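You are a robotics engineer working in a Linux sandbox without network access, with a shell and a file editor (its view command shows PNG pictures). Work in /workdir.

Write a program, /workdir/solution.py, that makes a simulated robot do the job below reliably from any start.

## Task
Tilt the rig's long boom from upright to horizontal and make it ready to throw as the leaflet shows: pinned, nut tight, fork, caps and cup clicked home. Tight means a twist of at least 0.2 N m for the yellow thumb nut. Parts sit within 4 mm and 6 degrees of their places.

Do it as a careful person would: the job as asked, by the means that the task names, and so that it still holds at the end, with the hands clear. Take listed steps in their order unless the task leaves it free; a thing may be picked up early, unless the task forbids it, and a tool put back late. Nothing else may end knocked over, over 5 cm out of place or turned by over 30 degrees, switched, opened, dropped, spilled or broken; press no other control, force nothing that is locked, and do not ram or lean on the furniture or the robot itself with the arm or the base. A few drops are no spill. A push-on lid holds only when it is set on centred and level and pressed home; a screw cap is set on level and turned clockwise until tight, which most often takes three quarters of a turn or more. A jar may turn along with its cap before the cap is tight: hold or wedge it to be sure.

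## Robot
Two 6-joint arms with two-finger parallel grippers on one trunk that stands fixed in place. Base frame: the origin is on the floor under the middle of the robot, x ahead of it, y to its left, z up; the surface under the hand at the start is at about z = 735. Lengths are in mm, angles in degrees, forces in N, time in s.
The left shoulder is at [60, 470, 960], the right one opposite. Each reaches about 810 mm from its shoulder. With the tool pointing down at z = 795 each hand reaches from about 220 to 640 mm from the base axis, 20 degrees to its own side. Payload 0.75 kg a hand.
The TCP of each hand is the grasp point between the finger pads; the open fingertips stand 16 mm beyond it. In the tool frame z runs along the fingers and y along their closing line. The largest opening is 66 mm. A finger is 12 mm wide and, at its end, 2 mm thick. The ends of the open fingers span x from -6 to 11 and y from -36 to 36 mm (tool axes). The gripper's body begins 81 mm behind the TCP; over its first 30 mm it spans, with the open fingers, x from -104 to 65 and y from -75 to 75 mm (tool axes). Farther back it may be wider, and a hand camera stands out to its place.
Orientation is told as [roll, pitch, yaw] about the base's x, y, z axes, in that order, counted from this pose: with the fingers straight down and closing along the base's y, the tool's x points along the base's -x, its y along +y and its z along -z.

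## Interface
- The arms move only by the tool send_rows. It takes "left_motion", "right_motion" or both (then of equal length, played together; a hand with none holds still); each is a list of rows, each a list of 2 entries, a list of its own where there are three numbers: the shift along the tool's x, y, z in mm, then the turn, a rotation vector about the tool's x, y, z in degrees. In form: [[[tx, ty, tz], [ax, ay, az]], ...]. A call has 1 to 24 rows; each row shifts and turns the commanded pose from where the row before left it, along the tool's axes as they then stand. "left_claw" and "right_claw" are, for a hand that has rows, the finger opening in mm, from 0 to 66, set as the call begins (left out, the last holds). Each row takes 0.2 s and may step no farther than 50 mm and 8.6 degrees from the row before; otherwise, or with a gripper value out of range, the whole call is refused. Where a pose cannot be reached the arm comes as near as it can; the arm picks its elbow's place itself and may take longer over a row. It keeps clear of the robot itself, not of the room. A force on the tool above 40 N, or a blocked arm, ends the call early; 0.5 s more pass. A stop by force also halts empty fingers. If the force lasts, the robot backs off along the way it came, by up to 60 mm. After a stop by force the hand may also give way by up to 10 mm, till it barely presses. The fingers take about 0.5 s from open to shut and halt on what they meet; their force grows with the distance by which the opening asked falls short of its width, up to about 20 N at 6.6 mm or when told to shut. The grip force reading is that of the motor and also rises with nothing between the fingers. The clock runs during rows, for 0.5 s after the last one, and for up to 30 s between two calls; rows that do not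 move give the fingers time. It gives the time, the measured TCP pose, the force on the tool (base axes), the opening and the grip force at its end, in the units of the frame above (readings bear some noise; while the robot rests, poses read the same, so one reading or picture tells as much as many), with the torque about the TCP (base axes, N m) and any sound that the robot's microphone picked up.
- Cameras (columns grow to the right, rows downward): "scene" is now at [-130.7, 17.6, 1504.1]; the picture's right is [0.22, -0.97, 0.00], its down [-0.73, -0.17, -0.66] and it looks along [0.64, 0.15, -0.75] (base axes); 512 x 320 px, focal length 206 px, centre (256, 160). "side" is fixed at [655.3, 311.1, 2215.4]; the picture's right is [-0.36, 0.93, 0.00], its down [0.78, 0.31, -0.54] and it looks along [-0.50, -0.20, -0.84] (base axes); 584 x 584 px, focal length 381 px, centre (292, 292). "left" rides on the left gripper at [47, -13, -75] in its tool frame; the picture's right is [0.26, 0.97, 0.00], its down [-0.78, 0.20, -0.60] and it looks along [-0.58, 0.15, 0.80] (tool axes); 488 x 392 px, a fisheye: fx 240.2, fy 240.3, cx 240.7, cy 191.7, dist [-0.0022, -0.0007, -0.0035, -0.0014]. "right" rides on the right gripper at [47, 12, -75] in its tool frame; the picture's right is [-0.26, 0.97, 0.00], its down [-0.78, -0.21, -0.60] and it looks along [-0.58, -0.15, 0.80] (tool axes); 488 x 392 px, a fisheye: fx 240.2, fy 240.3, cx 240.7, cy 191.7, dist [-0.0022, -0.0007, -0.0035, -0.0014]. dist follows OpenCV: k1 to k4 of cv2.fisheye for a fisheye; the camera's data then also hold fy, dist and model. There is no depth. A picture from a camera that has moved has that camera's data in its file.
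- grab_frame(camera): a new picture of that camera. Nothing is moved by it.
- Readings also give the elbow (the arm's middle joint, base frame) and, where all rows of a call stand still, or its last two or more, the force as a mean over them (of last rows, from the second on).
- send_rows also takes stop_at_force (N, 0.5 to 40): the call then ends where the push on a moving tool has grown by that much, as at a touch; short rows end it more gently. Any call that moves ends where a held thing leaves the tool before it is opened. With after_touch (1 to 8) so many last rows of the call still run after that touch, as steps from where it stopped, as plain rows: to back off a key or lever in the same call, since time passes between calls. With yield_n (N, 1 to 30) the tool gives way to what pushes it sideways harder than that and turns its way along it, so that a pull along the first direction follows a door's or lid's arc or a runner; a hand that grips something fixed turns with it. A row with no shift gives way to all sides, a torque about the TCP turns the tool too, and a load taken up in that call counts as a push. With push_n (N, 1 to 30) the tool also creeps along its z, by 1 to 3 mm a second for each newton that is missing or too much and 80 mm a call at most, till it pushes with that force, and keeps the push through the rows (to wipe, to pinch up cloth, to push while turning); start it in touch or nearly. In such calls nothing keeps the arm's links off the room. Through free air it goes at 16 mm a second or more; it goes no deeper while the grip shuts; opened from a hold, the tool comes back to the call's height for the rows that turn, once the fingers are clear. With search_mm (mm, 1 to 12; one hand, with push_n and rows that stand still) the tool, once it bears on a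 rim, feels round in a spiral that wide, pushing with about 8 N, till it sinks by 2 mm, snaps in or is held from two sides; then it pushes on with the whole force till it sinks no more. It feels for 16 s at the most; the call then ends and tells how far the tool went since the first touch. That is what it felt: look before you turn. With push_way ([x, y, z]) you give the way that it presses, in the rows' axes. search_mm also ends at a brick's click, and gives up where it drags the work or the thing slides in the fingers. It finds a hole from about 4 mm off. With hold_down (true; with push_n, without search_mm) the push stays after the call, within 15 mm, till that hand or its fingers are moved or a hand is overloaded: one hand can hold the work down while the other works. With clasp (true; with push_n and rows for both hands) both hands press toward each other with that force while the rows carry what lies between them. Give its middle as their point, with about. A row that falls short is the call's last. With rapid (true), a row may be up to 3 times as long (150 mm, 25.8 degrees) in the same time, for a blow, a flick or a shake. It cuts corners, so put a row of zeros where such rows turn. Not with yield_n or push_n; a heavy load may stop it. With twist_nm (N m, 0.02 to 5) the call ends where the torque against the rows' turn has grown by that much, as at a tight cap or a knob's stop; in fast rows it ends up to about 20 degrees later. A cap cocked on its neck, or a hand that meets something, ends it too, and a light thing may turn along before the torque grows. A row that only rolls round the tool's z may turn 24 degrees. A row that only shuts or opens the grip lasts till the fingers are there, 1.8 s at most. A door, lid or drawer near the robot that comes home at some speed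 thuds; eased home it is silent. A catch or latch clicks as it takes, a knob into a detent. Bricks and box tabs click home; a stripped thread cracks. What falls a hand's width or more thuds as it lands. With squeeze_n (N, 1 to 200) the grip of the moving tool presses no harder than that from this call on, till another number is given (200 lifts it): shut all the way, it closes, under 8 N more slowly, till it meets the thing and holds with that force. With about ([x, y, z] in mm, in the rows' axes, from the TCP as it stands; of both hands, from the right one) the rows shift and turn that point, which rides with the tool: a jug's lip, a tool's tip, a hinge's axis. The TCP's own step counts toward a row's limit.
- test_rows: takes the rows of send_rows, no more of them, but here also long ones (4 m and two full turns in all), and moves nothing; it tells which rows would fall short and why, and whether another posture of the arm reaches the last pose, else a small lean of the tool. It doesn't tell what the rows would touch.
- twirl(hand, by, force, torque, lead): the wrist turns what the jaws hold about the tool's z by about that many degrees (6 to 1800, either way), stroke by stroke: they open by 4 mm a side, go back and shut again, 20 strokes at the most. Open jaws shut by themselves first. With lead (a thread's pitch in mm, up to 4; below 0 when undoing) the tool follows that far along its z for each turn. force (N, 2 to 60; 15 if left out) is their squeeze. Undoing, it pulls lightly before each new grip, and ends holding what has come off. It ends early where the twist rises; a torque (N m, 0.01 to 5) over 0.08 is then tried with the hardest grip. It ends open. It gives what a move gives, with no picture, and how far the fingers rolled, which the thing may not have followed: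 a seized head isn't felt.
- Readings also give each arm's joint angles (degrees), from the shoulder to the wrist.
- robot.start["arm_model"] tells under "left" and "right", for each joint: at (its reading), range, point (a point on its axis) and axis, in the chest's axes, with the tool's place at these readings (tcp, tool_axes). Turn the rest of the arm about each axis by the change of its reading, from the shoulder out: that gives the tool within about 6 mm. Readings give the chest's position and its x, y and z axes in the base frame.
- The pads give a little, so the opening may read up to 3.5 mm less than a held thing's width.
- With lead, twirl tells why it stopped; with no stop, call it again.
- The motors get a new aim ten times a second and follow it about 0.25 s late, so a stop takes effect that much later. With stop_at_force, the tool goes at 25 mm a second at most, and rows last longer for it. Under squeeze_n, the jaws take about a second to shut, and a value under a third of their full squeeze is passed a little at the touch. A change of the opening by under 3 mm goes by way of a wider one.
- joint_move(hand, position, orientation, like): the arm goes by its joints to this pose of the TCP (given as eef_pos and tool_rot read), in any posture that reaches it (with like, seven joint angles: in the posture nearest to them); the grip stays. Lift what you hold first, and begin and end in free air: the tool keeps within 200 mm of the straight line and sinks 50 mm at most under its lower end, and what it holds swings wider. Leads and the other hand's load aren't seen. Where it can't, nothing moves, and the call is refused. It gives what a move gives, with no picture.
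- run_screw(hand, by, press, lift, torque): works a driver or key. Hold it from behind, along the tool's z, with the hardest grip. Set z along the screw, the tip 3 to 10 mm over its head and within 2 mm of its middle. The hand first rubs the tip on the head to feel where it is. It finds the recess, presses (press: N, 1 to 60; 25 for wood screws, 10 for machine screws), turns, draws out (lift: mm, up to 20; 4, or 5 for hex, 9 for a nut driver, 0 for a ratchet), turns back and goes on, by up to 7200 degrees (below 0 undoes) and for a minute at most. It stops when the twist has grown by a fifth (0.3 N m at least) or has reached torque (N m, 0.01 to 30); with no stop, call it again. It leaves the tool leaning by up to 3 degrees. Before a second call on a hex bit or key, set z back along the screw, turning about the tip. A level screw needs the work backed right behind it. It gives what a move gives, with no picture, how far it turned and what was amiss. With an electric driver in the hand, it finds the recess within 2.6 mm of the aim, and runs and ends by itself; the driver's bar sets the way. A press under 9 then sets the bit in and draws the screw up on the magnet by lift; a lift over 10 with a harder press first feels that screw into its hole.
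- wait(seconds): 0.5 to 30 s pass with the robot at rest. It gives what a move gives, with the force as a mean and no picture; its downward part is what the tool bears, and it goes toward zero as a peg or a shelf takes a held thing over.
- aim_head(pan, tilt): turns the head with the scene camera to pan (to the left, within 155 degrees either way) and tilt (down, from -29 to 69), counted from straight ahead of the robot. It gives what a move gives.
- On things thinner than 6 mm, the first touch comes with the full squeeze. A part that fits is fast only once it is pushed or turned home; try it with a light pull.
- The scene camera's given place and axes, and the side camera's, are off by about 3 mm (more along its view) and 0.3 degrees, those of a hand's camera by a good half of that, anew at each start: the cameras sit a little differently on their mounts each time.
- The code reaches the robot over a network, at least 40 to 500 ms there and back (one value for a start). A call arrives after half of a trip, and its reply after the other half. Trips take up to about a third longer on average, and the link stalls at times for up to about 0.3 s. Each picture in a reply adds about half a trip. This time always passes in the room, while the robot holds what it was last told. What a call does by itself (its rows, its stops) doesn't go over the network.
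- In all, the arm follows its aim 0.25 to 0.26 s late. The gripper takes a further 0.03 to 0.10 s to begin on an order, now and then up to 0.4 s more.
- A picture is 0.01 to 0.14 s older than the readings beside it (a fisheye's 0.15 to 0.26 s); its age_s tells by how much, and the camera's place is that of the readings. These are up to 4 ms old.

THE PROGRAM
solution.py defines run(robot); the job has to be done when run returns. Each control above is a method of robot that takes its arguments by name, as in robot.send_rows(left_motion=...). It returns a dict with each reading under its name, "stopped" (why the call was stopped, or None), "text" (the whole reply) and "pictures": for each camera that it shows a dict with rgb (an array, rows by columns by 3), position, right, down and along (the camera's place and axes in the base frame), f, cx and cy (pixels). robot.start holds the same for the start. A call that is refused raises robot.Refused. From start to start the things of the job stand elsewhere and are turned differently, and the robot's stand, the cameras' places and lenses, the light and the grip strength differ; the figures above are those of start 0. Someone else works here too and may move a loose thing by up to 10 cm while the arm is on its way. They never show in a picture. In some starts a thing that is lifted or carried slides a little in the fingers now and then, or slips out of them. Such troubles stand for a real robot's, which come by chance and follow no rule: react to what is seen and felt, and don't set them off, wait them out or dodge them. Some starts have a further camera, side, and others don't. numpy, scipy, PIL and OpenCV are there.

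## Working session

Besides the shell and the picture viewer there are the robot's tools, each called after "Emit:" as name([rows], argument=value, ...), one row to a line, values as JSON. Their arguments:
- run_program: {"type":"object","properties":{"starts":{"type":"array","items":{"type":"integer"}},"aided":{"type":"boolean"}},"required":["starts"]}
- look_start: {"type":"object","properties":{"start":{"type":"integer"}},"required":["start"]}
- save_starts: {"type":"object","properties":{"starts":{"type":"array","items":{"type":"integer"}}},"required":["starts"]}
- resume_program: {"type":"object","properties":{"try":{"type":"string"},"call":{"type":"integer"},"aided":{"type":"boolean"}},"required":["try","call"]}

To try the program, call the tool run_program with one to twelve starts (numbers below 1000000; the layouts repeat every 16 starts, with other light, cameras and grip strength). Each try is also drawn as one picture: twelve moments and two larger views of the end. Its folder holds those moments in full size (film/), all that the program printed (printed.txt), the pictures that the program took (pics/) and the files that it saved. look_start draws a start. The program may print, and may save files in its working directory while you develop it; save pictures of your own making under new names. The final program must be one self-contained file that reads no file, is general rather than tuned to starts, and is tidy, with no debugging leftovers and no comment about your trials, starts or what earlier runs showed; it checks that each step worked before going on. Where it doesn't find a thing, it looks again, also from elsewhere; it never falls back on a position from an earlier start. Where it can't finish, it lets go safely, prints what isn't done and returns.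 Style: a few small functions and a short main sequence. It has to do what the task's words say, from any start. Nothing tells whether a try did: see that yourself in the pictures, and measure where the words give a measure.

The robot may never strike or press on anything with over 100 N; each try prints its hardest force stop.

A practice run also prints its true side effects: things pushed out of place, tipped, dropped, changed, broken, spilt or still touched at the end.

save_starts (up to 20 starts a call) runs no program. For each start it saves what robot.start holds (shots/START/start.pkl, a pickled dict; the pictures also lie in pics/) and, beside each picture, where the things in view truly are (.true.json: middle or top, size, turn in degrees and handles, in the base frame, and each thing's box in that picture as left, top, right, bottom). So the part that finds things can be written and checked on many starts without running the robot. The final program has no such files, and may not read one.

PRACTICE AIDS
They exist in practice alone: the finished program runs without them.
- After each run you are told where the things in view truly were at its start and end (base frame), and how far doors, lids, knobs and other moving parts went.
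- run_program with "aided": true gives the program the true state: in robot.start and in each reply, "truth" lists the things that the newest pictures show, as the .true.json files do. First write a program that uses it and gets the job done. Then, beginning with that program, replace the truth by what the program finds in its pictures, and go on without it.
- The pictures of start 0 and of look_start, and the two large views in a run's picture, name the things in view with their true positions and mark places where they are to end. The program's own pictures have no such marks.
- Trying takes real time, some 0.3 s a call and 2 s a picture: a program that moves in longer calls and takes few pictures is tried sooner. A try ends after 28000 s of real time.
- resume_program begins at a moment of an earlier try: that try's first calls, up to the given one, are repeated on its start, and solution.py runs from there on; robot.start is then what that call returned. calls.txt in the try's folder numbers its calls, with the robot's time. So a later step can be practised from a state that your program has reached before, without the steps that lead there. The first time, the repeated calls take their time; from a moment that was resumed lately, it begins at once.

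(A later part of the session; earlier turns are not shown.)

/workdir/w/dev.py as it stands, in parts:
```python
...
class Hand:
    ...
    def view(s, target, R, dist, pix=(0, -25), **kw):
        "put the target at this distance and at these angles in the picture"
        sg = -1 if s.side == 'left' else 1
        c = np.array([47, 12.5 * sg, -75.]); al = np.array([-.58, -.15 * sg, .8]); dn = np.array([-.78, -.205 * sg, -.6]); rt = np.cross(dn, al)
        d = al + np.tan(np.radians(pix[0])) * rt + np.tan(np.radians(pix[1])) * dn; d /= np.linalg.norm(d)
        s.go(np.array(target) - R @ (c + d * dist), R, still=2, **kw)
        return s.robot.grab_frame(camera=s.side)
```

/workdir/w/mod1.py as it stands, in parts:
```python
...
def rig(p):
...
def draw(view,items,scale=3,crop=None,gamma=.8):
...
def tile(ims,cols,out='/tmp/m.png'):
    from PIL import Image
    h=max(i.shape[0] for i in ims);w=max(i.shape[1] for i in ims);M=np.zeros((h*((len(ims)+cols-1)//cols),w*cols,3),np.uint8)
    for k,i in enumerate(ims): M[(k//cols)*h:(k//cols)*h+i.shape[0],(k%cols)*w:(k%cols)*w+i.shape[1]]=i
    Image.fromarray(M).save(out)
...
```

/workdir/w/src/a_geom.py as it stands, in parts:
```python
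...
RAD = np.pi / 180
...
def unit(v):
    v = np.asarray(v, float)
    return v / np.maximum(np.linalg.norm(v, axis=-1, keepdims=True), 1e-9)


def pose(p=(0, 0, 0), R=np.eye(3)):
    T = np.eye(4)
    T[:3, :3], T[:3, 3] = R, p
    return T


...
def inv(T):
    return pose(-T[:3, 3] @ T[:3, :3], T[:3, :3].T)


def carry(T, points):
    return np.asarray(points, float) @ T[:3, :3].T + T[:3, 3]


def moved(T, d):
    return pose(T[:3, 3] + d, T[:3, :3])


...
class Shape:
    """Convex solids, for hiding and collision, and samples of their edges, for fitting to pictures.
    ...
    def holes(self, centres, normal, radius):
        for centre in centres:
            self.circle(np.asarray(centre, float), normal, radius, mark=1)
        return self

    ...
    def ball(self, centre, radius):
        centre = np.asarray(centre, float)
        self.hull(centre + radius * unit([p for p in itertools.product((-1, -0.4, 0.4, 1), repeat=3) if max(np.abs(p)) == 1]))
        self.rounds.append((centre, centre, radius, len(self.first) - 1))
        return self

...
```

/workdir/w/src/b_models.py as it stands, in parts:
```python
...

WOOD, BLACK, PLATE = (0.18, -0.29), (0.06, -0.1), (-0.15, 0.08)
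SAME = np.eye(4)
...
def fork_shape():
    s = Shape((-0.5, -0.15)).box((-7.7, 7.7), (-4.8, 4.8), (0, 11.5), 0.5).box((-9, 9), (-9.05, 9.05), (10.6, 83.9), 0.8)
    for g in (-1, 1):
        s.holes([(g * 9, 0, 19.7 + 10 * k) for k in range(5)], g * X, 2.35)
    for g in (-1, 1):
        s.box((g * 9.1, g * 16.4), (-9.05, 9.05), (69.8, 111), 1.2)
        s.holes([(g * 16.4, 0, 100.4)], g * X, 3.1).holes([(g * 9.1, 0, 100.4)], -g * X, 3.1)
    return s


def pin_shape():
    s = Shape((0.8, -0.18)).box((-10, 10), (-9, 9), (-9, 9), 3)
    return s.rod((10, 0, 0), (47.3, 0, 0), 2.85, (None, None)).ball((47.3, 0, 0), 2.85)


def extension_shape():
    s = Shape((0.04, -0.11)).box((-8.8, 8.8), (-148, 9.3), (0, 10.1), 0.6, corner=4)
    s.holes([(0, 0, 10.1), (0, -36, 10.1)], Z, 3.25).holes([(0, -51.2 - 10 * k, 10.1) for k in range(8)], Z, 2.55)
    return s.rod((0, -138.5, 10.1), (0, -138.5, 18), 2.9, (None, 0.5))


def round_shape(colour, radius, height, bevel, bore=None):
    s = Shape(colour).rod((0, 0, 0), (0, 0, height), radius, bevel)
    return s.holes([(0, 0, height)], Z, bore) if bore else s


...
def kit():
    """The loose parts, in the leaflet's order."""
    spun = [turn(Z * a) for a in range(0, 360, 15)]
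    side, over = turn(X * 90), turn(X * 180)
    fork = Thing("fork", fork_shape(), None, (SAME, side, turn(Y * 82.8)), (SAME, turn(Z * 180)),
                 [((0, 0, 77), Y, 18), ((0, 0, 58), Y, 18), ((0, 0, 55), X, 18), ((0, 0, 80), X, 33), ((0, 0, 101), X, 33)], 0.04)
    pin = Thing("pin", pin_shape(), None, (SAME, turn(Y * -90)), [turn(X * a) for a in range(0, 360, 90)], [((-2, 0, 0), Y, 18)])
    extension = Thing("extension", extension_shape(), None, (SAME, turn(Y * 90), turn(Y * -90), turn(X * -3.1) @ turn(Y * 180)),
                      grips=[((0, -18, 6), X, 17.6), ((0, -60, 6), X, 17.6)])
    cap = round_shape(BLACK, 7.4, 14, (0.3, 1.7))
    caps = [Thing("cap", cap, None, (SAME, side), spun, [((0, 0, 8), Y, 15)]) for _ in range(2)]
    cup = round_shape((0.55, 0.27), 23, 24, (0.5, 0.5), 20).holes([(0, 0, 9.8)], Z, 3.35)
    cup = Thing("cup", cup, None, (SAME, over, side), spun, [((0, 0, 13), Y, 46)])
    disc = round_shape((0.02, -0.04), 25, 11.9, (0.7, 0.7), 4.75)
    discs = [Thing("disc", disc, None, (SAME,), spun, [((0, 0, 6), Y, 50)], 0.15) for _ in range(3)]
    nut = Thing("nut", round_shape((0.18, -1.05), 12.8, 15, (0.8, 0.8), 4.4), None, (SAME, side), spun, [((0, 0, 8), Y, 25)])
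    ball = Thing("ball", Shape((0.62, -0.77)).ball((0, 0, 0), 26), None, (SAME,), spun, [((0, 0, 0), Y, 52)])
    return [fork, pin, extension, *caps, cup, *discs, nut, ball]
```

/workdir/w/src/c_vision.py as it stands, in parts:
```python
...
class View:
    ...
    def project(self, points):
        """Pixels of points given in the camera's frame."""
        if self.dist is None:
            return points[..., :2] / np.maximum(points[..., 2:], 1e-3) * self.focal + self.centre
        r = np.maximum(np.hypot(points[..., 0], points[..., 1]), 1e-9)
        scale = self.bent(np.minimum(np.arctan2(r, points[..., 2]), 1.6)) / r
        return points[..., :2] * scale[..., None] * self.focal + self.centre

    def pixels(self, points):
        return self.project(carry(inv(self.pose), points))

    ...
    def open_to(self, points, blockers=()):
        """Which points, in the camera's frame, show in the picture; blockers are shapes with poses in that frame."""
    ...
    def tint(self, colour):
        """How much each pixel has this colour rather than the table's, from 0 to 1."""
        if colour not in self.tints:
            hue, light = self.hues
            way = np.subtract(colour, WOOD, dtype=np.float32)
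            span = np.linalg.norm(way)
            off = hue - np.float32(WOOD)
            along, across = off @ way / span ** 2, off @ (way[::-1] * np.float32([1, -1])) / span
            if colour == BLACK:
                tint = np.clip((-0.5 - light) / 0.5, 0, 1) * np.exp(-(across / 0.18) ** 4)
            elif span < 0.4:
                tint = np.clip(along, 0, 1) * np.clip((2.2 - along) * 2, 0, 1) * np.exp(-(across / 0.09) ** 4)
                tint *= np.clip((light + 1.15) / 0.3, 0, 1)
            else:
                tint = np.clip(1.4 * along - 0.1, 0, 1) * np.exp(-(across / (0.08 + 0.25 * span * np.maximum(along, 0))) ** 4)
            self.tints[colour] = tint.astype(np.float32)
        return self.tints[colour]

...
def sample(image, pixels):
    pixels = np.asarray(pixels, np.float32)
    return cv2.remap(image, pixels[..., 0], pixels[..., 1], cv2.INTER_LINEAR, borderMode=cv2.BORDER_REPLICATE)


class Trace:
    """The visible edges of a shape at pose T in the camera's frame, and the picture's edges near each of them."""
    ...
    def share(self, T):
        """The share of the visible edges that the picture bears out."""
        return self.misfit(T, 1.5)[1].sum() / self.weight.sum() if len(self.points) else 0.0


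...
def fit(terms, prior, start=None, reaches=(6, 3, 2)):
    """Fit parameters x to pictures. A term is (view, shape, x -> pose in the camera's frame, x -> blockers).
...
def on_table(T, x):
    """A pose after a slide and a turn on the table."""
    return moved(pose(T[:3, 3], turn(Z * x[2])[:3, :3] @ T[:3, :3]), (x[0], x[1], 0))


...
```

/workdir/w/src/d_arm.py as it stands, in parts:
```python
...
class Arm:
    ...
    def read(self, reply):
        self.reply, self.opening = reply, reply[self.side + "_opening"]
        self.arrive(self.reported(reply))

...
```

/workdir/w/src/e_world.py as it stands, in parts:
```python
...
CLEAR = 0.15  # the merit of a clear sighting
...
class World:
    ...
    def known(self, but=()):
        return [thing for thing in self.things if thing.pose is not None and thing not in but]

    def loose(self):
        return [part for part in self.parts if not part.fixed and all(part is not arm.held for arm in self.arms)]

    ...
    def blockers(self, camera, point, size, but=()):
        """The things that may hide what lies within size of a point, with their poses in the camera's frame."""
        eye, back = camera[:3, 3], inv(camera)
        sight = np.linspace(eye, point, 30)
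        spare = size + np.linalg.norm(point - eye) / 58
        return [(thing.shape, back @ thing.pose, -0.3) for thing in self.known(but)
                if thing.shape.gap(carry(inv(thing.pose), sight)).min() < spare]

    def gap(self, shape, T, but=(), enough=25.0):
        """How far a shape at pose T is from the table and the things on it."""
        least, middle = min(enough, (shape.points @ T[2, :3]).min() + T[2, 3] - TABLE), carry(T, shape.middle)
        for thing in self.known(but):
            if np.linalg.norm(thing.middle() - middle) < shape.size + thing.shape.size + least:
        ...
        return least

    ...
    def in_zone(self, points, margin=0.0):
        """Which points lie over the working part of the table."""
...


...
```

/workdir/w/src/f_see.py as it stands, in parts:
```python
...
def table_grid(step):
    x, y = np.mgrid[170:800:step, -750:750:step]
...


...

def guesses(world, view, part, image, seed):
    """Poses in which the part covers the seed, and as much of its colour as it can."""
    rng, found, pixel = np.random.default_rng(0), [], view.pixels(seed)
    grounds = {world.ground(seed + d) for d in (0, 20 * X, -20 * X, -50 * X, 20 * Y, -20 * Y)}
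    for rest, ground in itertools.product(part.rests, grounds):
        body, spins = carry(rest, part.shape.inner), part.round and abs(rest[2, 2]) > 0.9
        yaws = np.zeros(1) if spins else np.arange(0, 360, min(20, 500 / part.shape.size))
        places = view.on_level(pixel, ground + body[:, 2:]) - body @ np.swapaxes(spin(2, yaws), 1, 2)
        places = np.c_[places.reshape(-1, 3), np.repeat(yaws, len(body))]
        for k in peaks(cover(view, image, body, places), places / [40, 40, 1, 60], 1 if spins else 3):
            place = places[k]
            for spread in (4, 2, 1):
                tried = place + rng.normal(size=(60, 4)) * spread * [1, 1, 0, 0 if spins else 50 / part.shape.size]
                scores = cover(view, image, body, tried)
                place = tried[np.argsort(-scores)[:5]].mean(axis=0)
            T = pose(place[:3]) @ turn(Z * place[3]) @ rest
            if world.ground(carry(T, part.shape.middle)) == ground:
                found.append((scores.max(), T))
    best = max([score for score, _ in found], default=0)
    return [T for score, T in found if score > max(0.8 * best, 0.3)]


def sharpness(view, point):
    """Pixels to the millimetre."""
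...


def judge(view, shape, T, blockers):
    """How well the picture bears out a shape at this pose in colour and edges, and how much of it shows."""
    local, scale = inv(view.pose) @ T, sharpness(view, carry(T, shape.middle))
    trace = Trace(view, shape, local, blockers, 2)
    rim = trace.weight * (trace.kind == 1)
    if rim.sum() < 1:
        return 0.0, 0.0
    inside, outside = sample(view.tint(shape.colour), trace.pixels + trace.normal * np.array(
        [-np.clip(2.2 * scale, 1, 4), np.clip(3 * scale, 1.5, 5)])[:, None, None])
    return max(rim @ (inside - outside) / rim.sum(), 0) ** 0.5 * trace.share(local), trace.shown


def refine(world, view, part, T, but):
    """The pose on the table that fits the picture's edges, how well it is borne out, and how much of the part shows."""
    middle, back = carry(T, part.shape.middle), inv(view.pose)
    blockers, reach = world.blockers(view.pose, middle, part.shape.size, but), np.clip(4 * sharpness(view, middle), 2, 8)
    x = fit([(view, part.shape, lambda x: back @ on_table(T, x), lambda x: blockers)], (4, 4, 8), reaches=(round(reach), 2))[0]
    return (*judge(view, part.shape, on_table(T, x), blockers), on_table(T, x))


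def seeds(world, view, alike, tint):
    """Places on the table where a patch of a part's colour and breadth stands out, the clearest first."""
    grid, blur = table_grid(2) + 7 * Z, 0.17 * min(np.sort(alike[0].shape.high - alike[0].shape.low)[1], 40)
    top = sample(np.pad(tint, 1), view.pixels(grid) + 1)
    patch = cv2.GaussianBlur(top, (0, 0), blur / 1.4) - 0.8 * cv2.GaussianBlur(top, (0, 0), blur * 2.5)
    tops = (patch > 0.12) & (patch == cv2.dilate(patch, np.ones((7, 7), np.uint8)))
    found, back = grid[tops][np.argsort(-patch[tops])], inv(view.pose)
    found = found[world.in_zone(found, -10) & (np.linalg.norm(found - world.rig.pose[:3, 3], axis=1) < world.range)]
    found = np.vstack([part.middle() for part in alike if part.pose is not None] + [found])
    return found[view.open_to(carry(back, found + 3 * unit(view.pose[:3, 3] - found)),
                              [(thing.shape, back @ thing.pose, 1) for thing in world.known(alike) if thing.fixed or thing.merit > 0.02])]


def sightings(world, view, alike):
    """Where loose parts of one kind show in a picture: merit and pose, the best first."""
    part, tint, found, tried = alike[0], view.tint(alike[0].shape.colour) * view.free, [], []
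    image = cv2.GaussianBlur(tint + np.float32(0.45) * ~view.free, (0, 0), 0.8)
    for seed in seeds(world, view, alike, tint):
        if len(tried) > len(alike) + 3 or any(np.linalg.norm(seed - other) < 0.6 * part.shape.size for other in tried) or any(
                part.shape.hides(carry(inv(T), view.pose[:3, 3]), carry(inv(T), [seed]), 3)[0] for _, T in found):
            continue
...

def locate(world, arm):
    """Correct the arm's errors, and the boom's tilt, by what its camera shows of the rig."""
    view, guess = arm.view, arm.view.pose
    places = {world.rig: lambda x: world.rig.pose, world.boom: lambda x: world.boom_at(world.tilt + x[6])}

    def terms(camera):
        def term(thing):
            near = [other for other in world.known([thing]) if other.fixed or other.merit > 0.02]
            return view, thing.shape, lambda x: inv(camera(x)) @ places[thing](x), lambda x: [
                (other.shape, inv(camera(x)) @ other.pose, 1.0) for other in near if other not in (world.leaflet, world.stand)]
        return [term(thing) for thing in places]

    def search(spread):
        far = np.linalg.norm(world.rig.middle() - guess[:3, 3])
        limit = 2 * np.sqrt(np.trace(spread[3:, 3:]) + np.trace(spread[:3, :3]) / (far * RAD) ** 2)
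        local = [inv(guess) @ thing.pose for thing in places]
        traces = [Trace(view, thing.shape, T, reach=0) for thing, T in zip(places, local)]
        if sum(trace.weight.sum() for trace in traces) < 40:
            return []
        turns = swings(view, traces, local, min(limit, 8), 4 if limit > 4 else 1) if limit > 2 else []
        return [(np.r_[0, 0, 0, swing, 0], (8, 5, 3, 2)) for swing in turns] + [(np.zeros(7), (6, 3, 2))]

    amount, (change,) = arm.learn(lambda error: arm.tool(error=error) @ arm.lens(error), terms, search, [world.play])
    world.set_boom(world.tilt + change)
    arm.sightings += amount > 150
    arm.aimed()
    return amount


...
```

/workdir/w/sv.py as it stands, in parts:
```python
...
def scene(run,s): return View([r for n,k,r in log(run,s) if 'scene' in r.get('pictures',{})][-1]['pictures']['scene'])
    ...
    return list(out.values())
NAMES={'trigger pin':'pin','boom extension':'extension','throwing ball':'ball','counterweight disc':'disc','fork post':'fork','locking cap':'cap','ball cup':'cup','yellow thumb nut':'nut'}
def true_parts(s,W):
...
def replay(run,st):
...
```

```bash
cd /workdir/w; python - <<'E'
p='src/b_models.py'; s=open(p).read()
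for a,b in (("(-0.5, -0.15)","(-0.38, -0.16)"),("(0.55, 0.27)","(0.46, 0.16)"),("(0.8, -0.18)","(0.76, -0.2)"),("(0.62, -0.77)","(0.6, -0.74)"),("(0.18, -1.05)","(0.2, -0.95)"),("(0.02, -0.04)","(0.04, -0.07)")):
    assert a in s; s=s.replace(a,b)
s=s.replace("WOOD, BLACK, PLATE = (0.18, -0.29), (0.06, -0.1), (-0.15, 0.08)","WOOD, BLACK, GREY, WHITE = (0.18, -0.29), (0.06, -0.1), (0.04, -0.07), (0.04, -0.11)").replace("round_shape((0.04, -0.07)","round_shape(GREY").replace("Shape((0.04, -0.11))","Shape(WHITE)")
open(p,'w').write(s)
p='src/c_vision.py'; s=open(p).read()
s=s.replace('''            elif span < 0.4:
                tint = np.clip(along, 0, 1) * np.clip((2.2 - along) * 2, 0, 1) * np.exp(-(across / 0.09) ** 4)
                tint *= np.clip((light + 1.15) / 0.3, 0, 1)
''','''            elif colour in (GREY, WHITE):
                tint = np.interp(along, (0.15, 0.75, 1.45, 1.85), (0, 1, 1, 0)) * np.exp(-(across / 0.09) ** 4)
                tint *= np.interp(light, (-1.6, -1.2, 0.22, 0.36) if colour == GREY else (-0.75, -0.1, 2, 3), (0, 1, 1, 0))
''')
open(p,'w').write(s)
p='src/f_see.py'; s=open(p).read()
s=s.replace("if score > max(0.8 * best, 0.3)]","if score > max(0.85 * best, 0.42)]")
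i,j=s.index("def judge("),s.index("def locate(")
s=s[:i]+'''def judge(view, shape, T, blockers):
    """How well the picture bears out a shape at this pose in colour and edges, and how much of it shows."""
    local, scale, tint = inv(view.pose) @ T, sharpness(view, carry(T, shape.middle)), view.tint(shape.colour)
    trace, inner = Trace(view, shape, local, blockers, 2), carry(local, shape.inner)
    rim, inner = trace.weight * (trace.kind == 1), inner[view.open_to(inner, blockers)]
    if rim.sum() < 1 or len(inner) < 5:
        return 0.0, 0.0
    spill = rim @ sample(tint, [trace.pixels + trace.normal * np.clip(4 * scale, 2, 7)])[0] / rim.sum()
    colour = sample(tint, [view.project(inner)]).mean() - 0.8 * spill
    return np.clip(colour / 0.8, 0, 1) * trace.share(local) / 0.75, trace.shown


def refine(world, view, part, T):
    """How well the part is borne out near this pose on the table, how much of it shows, and the pose that fits the edges."""
    middle, back = carry(T, part.shape.middle), inv(view.pose)
    blockers = world.blockers(view.pose, middle, part.shape.size, [part])
    reach = round(np.clip(4 * sharpness(view, middle), 2, 8))
    x = fit([(view, part.shape, lambda x: back @ on_table(T, x), lambda x: blockers)], (4, 4, 8), reaches=(reach, 2))[0]
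    return (*judge(view, part.shape, on_table(T, x), blockers), on_table(T, x))


def best_merit(view, point):
    return np.interp(sharpness(view, point), (0, 0.3, 1.2), (0, 0.1, 1))


def sighting(world, view, part, starts):
    """The merit of the best fit from these poses, which is 0 if the picture bears out none, and its pose."""
    fits = [refine(world, view, part, T) for T in starts]
    fits = [(quality * shown ** 0.3, shown, T) for quality, shown, T in fits if quality > 0.4 and shown > 0.35
            and world.gap(part.shape, moved(T, 2 * Z), [other for other in world.loose() if other is part or other.merit < CLEAR], 0) > -4]
    quality, shown, T = max(fits, key=lambda one: one[0], default=(0, 0, SAME))
    return min(quality, 1) ** 2 * shown * best_merit(view, T[:3, 3]), T


def seeds(world, view, part):
    """Places on the table where a patch of a part's colour and breadth stands out, the clearest first."""
    grid, blur = table_grid(2) + 7 * Z, 0.17 * min(np.sort(part.shape.high - part.shape.low)[1], 40)
    top = sample(np.pad(view.tint(part.shape.colour) * view.free, 1), view.pixels(grid) + 1)
    patch = cv2.GaussianBlur(top, (0, 0), blur / 1.4) - 0.8 * cv2.GaussianBlur(top, (0, 0), blur * 2.5)
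    tops = (patch > 0.15) & (patch == cv2.dilate(patch, np.ones((7, 7), np.uint8)))
    found, back = grid[tops][np.argsort(-patch[tops])], inv(view.pose)
    found = found[world.in_zone(found, -10) & (np.linalg.norm(found - world.rig.pose[:3, 3], axis=1) < world.range)]
    return found[view.open_to(carry(back, found + 3 * unit(view.pose[:3, 3] - found)),
                              [(thing.shape, back @ thing.pose, 1) for thing in world.sure([part])])]


def track(world, view, part, afresh):
    """Whether a part shows where it was. Its pose is bettered, or forgotten if it is plainly gone."""
    middle = part.middle()
    shown = Trace(view, part.shape, inv(view.pose) @ part.pose, world.blockers(view.pose, middle, part.shape.size, [part]), 0).shown
    if shown < 0.35 or (best_merit(view, middle) * shown < 0.6 * part.merit and not afresh):
        return False
    merit, T = sighting(world, view, part, [part.pose])
    if afresh or merit == 0 or part.merit < 0.5 * best_merit(view, middle) * shown:
        merit, T = sighting(world, view, part, [part.pose] + guesses(world, view, part, middle))
    if merit > 0.7 * part.merit or (merit > CLEAR and (afresh or np.linalg.norm(T[:3, 3] - part.pose[:3, 3]) > 6)):
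        part.pose, part.merit = T, merit
    elif merit == 0 and shown > 0.65 and sharpness(view, middle) > 0.6:
        part.pose, part.merit = None, 0.0
    return merit > 0


def notice(world, view, parts, afresh=False):
    """Bring the places of these loose parts up to date, and look for those that are missing. Returns those that show."""
    shown = [part for part in parts if part.pose is not None and track(world, view, part, afresh)]
    for part in sorted(parts, key=lambda part: (part.shape.colour in (BLACK, WHITE, GREY), -part.shape.size, part.merit)):
        if part in shown or part.merit >= CLEAR:
            continue
        tried = []
        for seed in seeds(world, view, part):
            if len(tried) < 4 and all(np.linalg.norm(seed - other) > 0.6 * part.shape.size for other in tried):
                tried.append(seed)
                merit, T = sighting(world, view, part, guesses(world, view, part, seed))
                if merit > part.merit and not world.taken(part, T):
                    part.pose, part.merit = T, merit
                    shown.append(part)
                if part.merit > 0.5 * best_merit(view, seed):
                    break
    return shown


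'''+s[j:]
s=s.replace("def guesses(world, view, part, image, seed):","def guesses(world, view, part, seed):")
s=s.replace('''    grounds = {world.ground''','''    image = cv2.GaussianBlur(np.where(view.free, view.tint(part.shape.colour), np.float32(0.5)), (0, 0), 0.8)
    grounds = {world.ground''')
s=s.replace('''            near = [other for other in world.known([thing]) if other.fixed or other.merit > 0.02]
''','''            near = world.sure([thing, world.leaflet, world.stand])
''').replace(" for other in near if other not in (world.leaflet, world.stand)]"," for other in near]")
open(p,'w').write(s)
p='src/e_world.py'; s=open(p).read()
s=s.replace('''    def loose(self):''','''    def sure(self, but=()):
        return [thing for thing in self.known(but) if thing.fixed or thing.merit > 0.02]

    def taken(self, part, T):
        """Whether another part of its kind is at this pose already."""
        return any(other.name == part.name and np.linalg.norm(other.middle() - carry(T, part.shape.middle)) < part.shape.size
                   for other in self.known([part]))

    def loose(self):''')
s=s.replace("-0.3) for thing in self.known(but)","-0.3) for thing in self.sure(but)")
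open(p,'w').write(s)
E
cat > /tmp/b.py <<'E'
from sv import *
def show(W,tp,r): return ' '.join('%s%s%.2f:%.0f'%(p.name[:2],'*' if p in r else ' ',p.merit,min([np.linalg.norm(p.middle()-q) for n,q,y in tp if n==p.name])) if p.pose is not None else '   -    ' for p in W.loose())
for st in (10,11):
    W,V=replay(8,st); tp=true_parts(st,W)
    for v in [scene(8,st)]+V[:12]:
        t=time.time(); r=notice(W,v,W.loose()); print('%.1f'%(time.time()-t),show(W,tp,r))
E
python - < /tmp/b.py
```

```text
3.2 fo*0.09:3 pi*0.09:2 ex*0.10:6 ca*0.08:1 ca*0.07:5 cu*0.09:0 di*0.08:2 di*0.09:1 di*0.09:1 nu*0.06:1 ba*0.09:4
4.2 fo 0.09:3 pi 0.09:2 ex 0.10:6 ca 0.08:1 ca*0.59:1 cu*0.41:0 di 0.08:2 di 0.09:1 di*0.44:0 nu*0.58:1 ba*0.14:7
3.0 fo 0.09:3 pi 0.09:2 ex 0.10:6 ca 0.08:1 ca*0.58:1 cu*0.38:0 di 0.08:2 di 0.09:1 di*0.47:0 nu*0.58:1 ba*0.14:8
2.2 fo 0.09:3 pi 0.09:2 ex 0.10:6 ca*0.32:2 ca*0.58:2 cu 0.38:0 di 0.08:2 di*0.15:0 di*0.47:0 nu*0.49:1 ba*0.41:6
1.9 fo 0.09:3 pi 0.09:2 ex 0.10:6 ca*0.31:1 ca*0.57:2 cu 0.38:0 di 0.08:2 di*0.15:0 di*0.47:0 nu*0.52:1 ba*0.42:6
1.3 fo 0.09:3 pi*0.55:0 ex 0.10:6 ca*0.73:1 ca 0.57:2 cu 0.38:0 di*0.32:0 di*0.46:0 di*0.50:0 nu*0.52:1 ba 0.42:6
0.8 fo 0.09:3 pi*0.55:1 ex 0.10:6 ca*0.73:1 ca 0.57:2 cu 0.38:0 di*0.32:1 di*0.44:1 di*0.49:0 nu*0.52:1 ba 0.42:6
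1.8 fo 0.09:3 pi 0.55:1 ex 0.10:6 ca 0.73:1 ca*0.53:10 cu*0.44:4 di 0.32:1 di 0.44:1 di*0.49:0 nu*0.27:12 ba 0.42:6
1.7 fo 0.09:3 pi 0.55:1 ex 0.10:6 ca 0.73:1 ca*0.53:10 cu*0.44:4 di 0.32:1 di 0.44:1 di*0.36:5 nu*0.24:12 ba 0.42:6
0.8 fo*0.36:9 pi 0.55:1 ex*0.28:7 ca 0.73:1 ca 0.53:10 cu*0.61:6 di 0.32:1 di*0.44:1 di*0.33:10 nu 0.24:12 ba*0.42:9
0.3 fo*0.36:10 pi 0.55:1 ex*0.27:8 ca 0.73:1 ca 0.53:10 cu*0.61:7 di 0.32:1 di*0.44:1 di*0.30:11 nu 0.24:12 ba*0.38:10
1.1 fo*0.25:1 pi 0.55:1 ex*0.46:4 ca 0.73:1 ca 0.53:10 cu*0.45:1 di 0.32:1 di*0.44:1 di 0.30:11 nu 0.24:12 ba 0.38:10
0.4 fo*0.47:1 pi 0.55:1 ex*0.46:4 ca 0.73:1 ca 0.53:10 cu*0.53:1 di 0.32:1 di 0.44:1 di*0.30:11 nu 0.24:12 ba*0.43:5
2.5 fo*0.05:2 pi*0.07:3 ex*0.06:6 ca*0.03:140 ca*0.01:147 cu*0.08:2 di*0.08:2 di*0.08:0 di*0.07:2 nu*0.06:7 ba*0.08:4
2.4 fo*0.45:1 pi*0.80:0 ex*0.30:4 ca*0.63:1 ca*0.10:255 cu*0.48:1 di 0.08:2 di*0.31:0 di 0.07:2 nu*0.35:1 ba 0.08:4
0.7 fo*0.45:1 pi*0.80:0 ex*0.30:4 ca*0.63:1 ca*0.10:255 cu*0.49:1 di 0.08:2 di*0.30:0 di 0.07:2 nu*0.33:1 ba 0.08:4
1.1 fo*0.45:1 pi*0.76:0 ex*0.39:4 ca*0.53:1 ca 0.10:255 cu 0.49:1 di 0.08:2 di 0.30:0 di 0.07:2 nu*0.73:1 ba 0.08:4
1.0 fo*0.45:1 pi*0.76:0 ex*0.39:4 ca*0.53:1 ca 0.10:255 cu 0.49:1 di 0.08:2 di 0.30:0 di 0.07:2 nu*0.73:1 ba 0.08:4
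1.0 fo*0.45:1 pi 0.76:0 ex*0.29:4 ca 0.53:1 ca 0.10:255 cu 0.49:1 di 0.08:2 di 0.30:0 di 0.07:2 nu 0.73:1 ba 0.08:4
1.4 fo*0.45:1 pi 0.76:0 ex*0.58:4 ca 0.53:1 ca 0.10:255 cu 0.49:1 di 0.08:2 di 0.30:0 di 0.07:2 nu 0.73:1 ba 0.08:4
0.8 fo 0.45:1 pi*0.76:0 ex 0.58:4 ca*0.53:1 ca 0.10:255 cu*0.49:1 di*0.19:1 di 0.30:0 di*0.23:1 nu*0.73:1 ba 0.08:4
0.7 fo 0.45:1 pi*0.76:0 ex 0.58:4 ca*0.53:1 ca 0.10:255 cu*0.49:1 di*0.18:0 di 0.30:0 di*0.22:1 nu*0.73:1 ba 0.08:4
0.9 fo*0.45:1 pi 0.76:0 ex*0.58:4 ca 0.53:1 ca*0.22:2 cu*0.49:1 di*0.24:1 di*0.53:0 di 0.22:1 nu*0.73:1 ba*0.38:3
0.7 fo*0.45:1 pi 0.76:0 ex*0.58:4 ca 0.53:1 ca*0.22:2 cu*0.49:1 di*0.24:1 di*0.53:0 di 0.22:1 nu*0.73:1 ba*0.36:4
0.6 fo*0.45:1 pi 0.76:0 ex*0.58:4 ca 0.53:1 ca*0.22:2 cu*0.49:1 di*0.19:1 di*0.50:1 di*0.24:1 nu*0.73:1 ba*0.28:3
0.6 fo*0.45:1 pi 0.76:0 ex*0.58:4 ca 0.53:1 ca*0.23:2 cu*0.49:1 di*0.20:1 di*0.50:1 di*0.24:1 nu*0.73:1 ba*0.28:4
```

```bash
cd /workdir/w; python - <<'E'
p='src/a_geom.py'; s=open(p).read()
s=s.replace("itertools.product((-1, -0.4, 0.4, 1), repeat=3) if max(np.abs(p)) == 1]","itertools.product((-1, 0, 1), repeat=3) if any(p)]")
open(p,'w').write(s)
E
cat > /tmp/b.py <<'E'
from sv import *
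ims=[]
for st in (10,11):
    W,V=replay(8,st); tp=true_parts(st,W); p=W.parts[2]; q=[q for n,q,y in tp if n=='extension'][0]; b=W.parts[-1]
    for v in V:
        r=notice(W,v,[p,b],True)
        if p in r and p.merit>.4: print(st,'%.2f'%p.merit,(p.middle()-q)@p.pose[:3,:3],p.pose[2,:3], b.pose is not None and b.middle()-[q for n,q,y in tp if n=='ball'][0]); ims.append(draw(v,[(p.shape,inv(v.pose)@p.pose,[])],4,10))
tile(ims[::max(1,len(ims)//4)][:4],2)
E
python - < /tmp/b.py | tail -8
```

```text
11 0.55 [ 0.2 -0.3  4.2] [-1.  0.  0.] [-0.4  1.5  0. ]
11 0.55 [ 0.2 -0.7  4.1] [-1.  0.  0.] [-0.6  1.6  0. ]
11 0.48 [ 0.2 -1.1  4.1] [-1.  0.  0.] [-0.6 -0.1  0. ]
11 0.48 [ 0.2 -0.9  4.1] [-1.  0.  0.] [-0.6 -0.2  0. ]
11 0.63 [ 0.2 -0.9  4.1] [-1.  0.  0.] [-0.3  0.6  0. ]
11 0.63 [ 0.2 -0.8  4. ] [-1.  0.  0.] [-0.5  0.6  0. ]
11 0.63 [ 0.2 -0.8  4. ] [-1.  0.  0.] [-0.4  2.   0. ]
11 0.63 [ 0.2 -0.8  4. ] [-1.  0.  0.] [-0.6  1.9  0. ]
```

View /tmp/m.png

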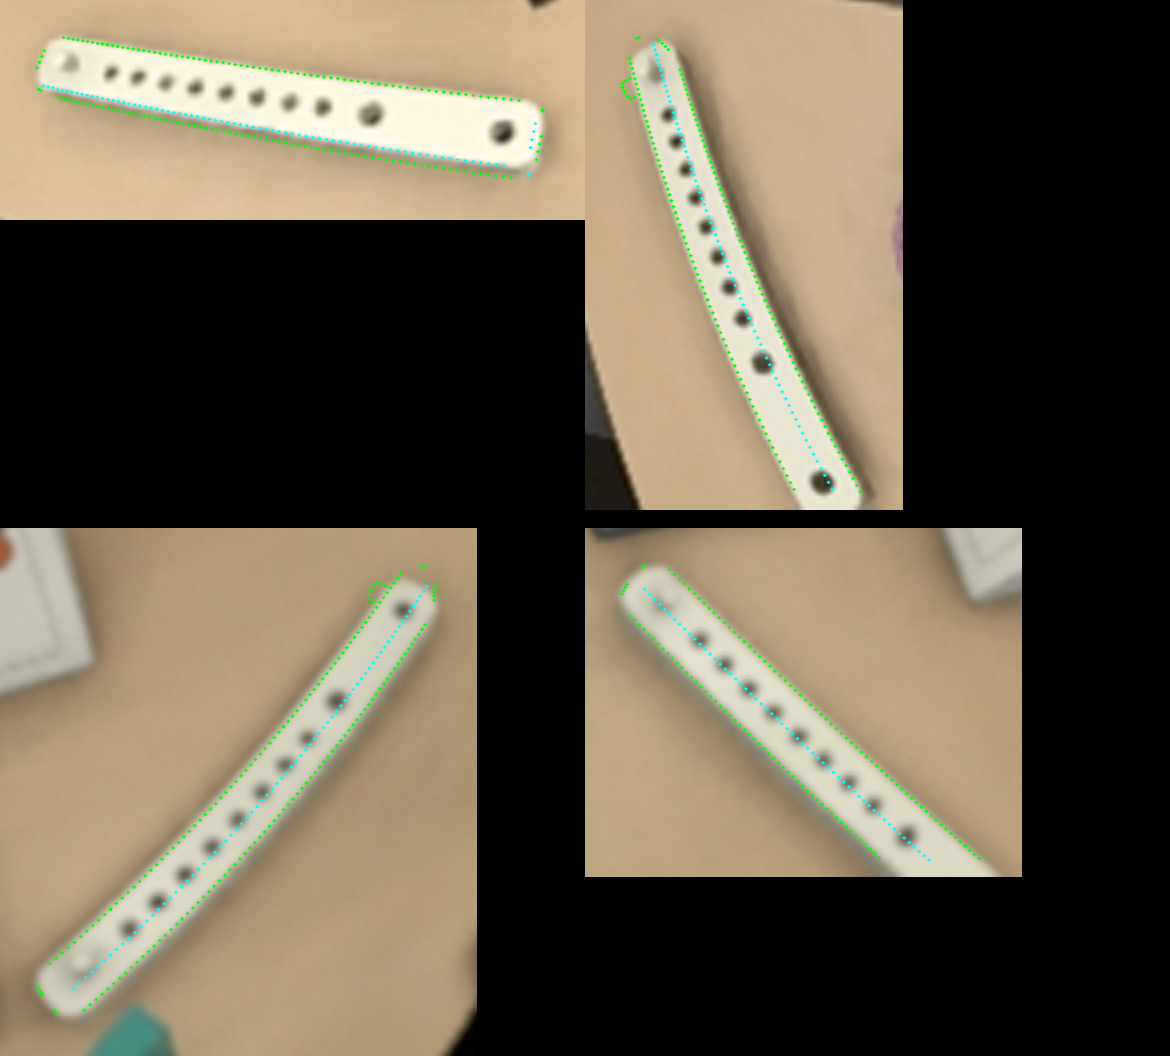

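```bash
cd /workdir/w; python - <<'E'
p='src/b_models.py'; s=open(p).read()
s=s.replace('''    s.holes([(0, 0, 10.1), (0, -36, 10.1)], Z, 3.25).holes([(0, -51.2 - 10 * k, 10.1) for k in range(8)], Z, 2.55)
''','''    for z, normal in ((10.1, Z), (0, -Z)):
        s.holes([(0, 0, z), (0, -36, z)], normal, 3.25).holes([(0, -51.2 - 10 * k, z) for k in range(8)], normal, 2.55)
''')
open(p,'w').write(s)
p='src/f_see.py'; s=open(p).read()
s=s.replace('''in colour and edges, and how much of it shows."""''','''in colour and edges, how much of it shows, and the edges it explains."""''')
s=s.replace("        return 0.0, 0.0\n    spill","        return 0.0, 0.0, 0.0\n    spill")
s=s.replace("    return np.clip(colour / 0.8, 0, 1) * trace.share(local) / 0.75, trace.shown\n","    colour, share = np.clip(colour / 0.8, 0, 1), trace.share(local)\n    return colour * share / 0.75, trace.shown, colour * (share - 0.3) * trace.weight.sum()\n")
s=s.replace('''"""How well the part is borne out near this pose on the table, how much of it shows, and the pose that fits the edges."""''','''"""The judgement of the pose near this one that best fits the picture's edges, and that pose."""''')
s=s.replace('''    fits = [(quality * shown ** 0.3, shown, T) for quality, shown, T in fits if quality > 0.4 and shown > 0.35
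''','''    fits = [(explained * (1 if T[2, 2] > 0.9 else 0.87), quality, shown, T) for quality, shown, explained, T in fits if quality > 0.4 and shown > 0.35
''').replace("    quality, shown, T = max(fits, key=lambda one: one[0], default=(0, 0, SAME))","    _, quality, shown, T = max(fits, key=lambda one: one[0], default=(0, 0, 0, SAME))")
s=s.replace("max(0.85 * best, 0.42)","max(0.75 * best, 0.42)")
open(p,'w').write(s)
E
cat > /tmp/b.py <<'E'
from sv import *
for st in (10,11):
    W,V=replay(8,st); tp=true_parts(st,W); o=''
    for p in (W.parts[2],W.parts[0],W.parts[5],W.parts[1]):
      q,y=[(q,y) for n,q,y in tp if n==p.name][0]; o+='\n'+p.name+' %d:'%y
      for v in V[1::2]:
        r=notice(W,v,[p],True)
        if p in r: o+=' %.2f/%d/%d/%d'%(p.merit,np.linalg.norm(p.middle()-q),np.argmax([x[2,:3]@p.pose[2,:3] for x in p.rests]),np.arctan2(p.pose[1,0],p.pose[0,0])/RAD)
    print(o)
E
python - < /tmp/b.py
```

```text
extension 95: 0.24/7/3/5 0.26/0/0/-175 0.57/0/0/-175 0.53/1/0/-175 0.42/0/0/-175
fork -59: 0.36/9/1/-96 0.47/1/1/-97 0.29/2/1/-97 0.60/2/1/-96
cup 39: 0.38/0/0/5 0.44/4/0/-1 0.61/7/0/-2 0.53/0/0/-7 0.71/0/0/0 0.23/0/0/7 0.44/1/0/-1 0.38/0/0/0
pin 12: 0.55/0/0/101 0.17/0/0/101 0.44/0/0/100 0.22/1/0/101 0.92/0/0/101 0.39/0/0/101

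extension 114: 0.29/10/0/-156 0.37/10/0/-156 0.34/0/0/-156 0.20/0/0/-156 0.27/0/0/-156 0.15/0/0/-156 0.26/0/0/-156 0.34/0/0/-156 0.37/0/0/-156 0.33/0/0/-156 0.31/0/0/-156 0.33/0/0/-156 0.33/0/0/-156
fork -57: 0.45/1/0/32 0.28/0/0/32 0.29/0/0/30 0.30/0/0/31 0.27/0/0/31 0.33/0/0/32 0.39/0/0/-147 0.42/0/0/-148 0.37/0/0/32 0.38/0/0/32 0.46/0/0/-147 0.36/0/0/33 0.40/0/0/-146 0.28/0/0/-146 0.44/0/0/-148
cup -26: 0.50/0/0/-1 0.31/0/0/-1 0.15/1/0/-9 0.34/0/0/0 0.35/0/0/-7 0.35/0/0/-7 0.33/0/0/9 0.33/0/0/9 0.25/0/0/-9 0.28/0/0/-5 0.26/0/0/-10 0.29/0/0/1 0.29/0/0/-12 0.42/0/0/-21
pin -77: 0.80/0/0/12 0.76/0/0/12 0.31/0/0/12 0.47/0/0/11 0.24/0/0/11 0.38/0/0/11 0.41/0/0/11 0.39/0/0/11 0.27/0/0/12 0.28/0/0/12 0.27/0/0/11 0.31/0/0/11 0.31/0/0/11 0.24/0/0/11
```

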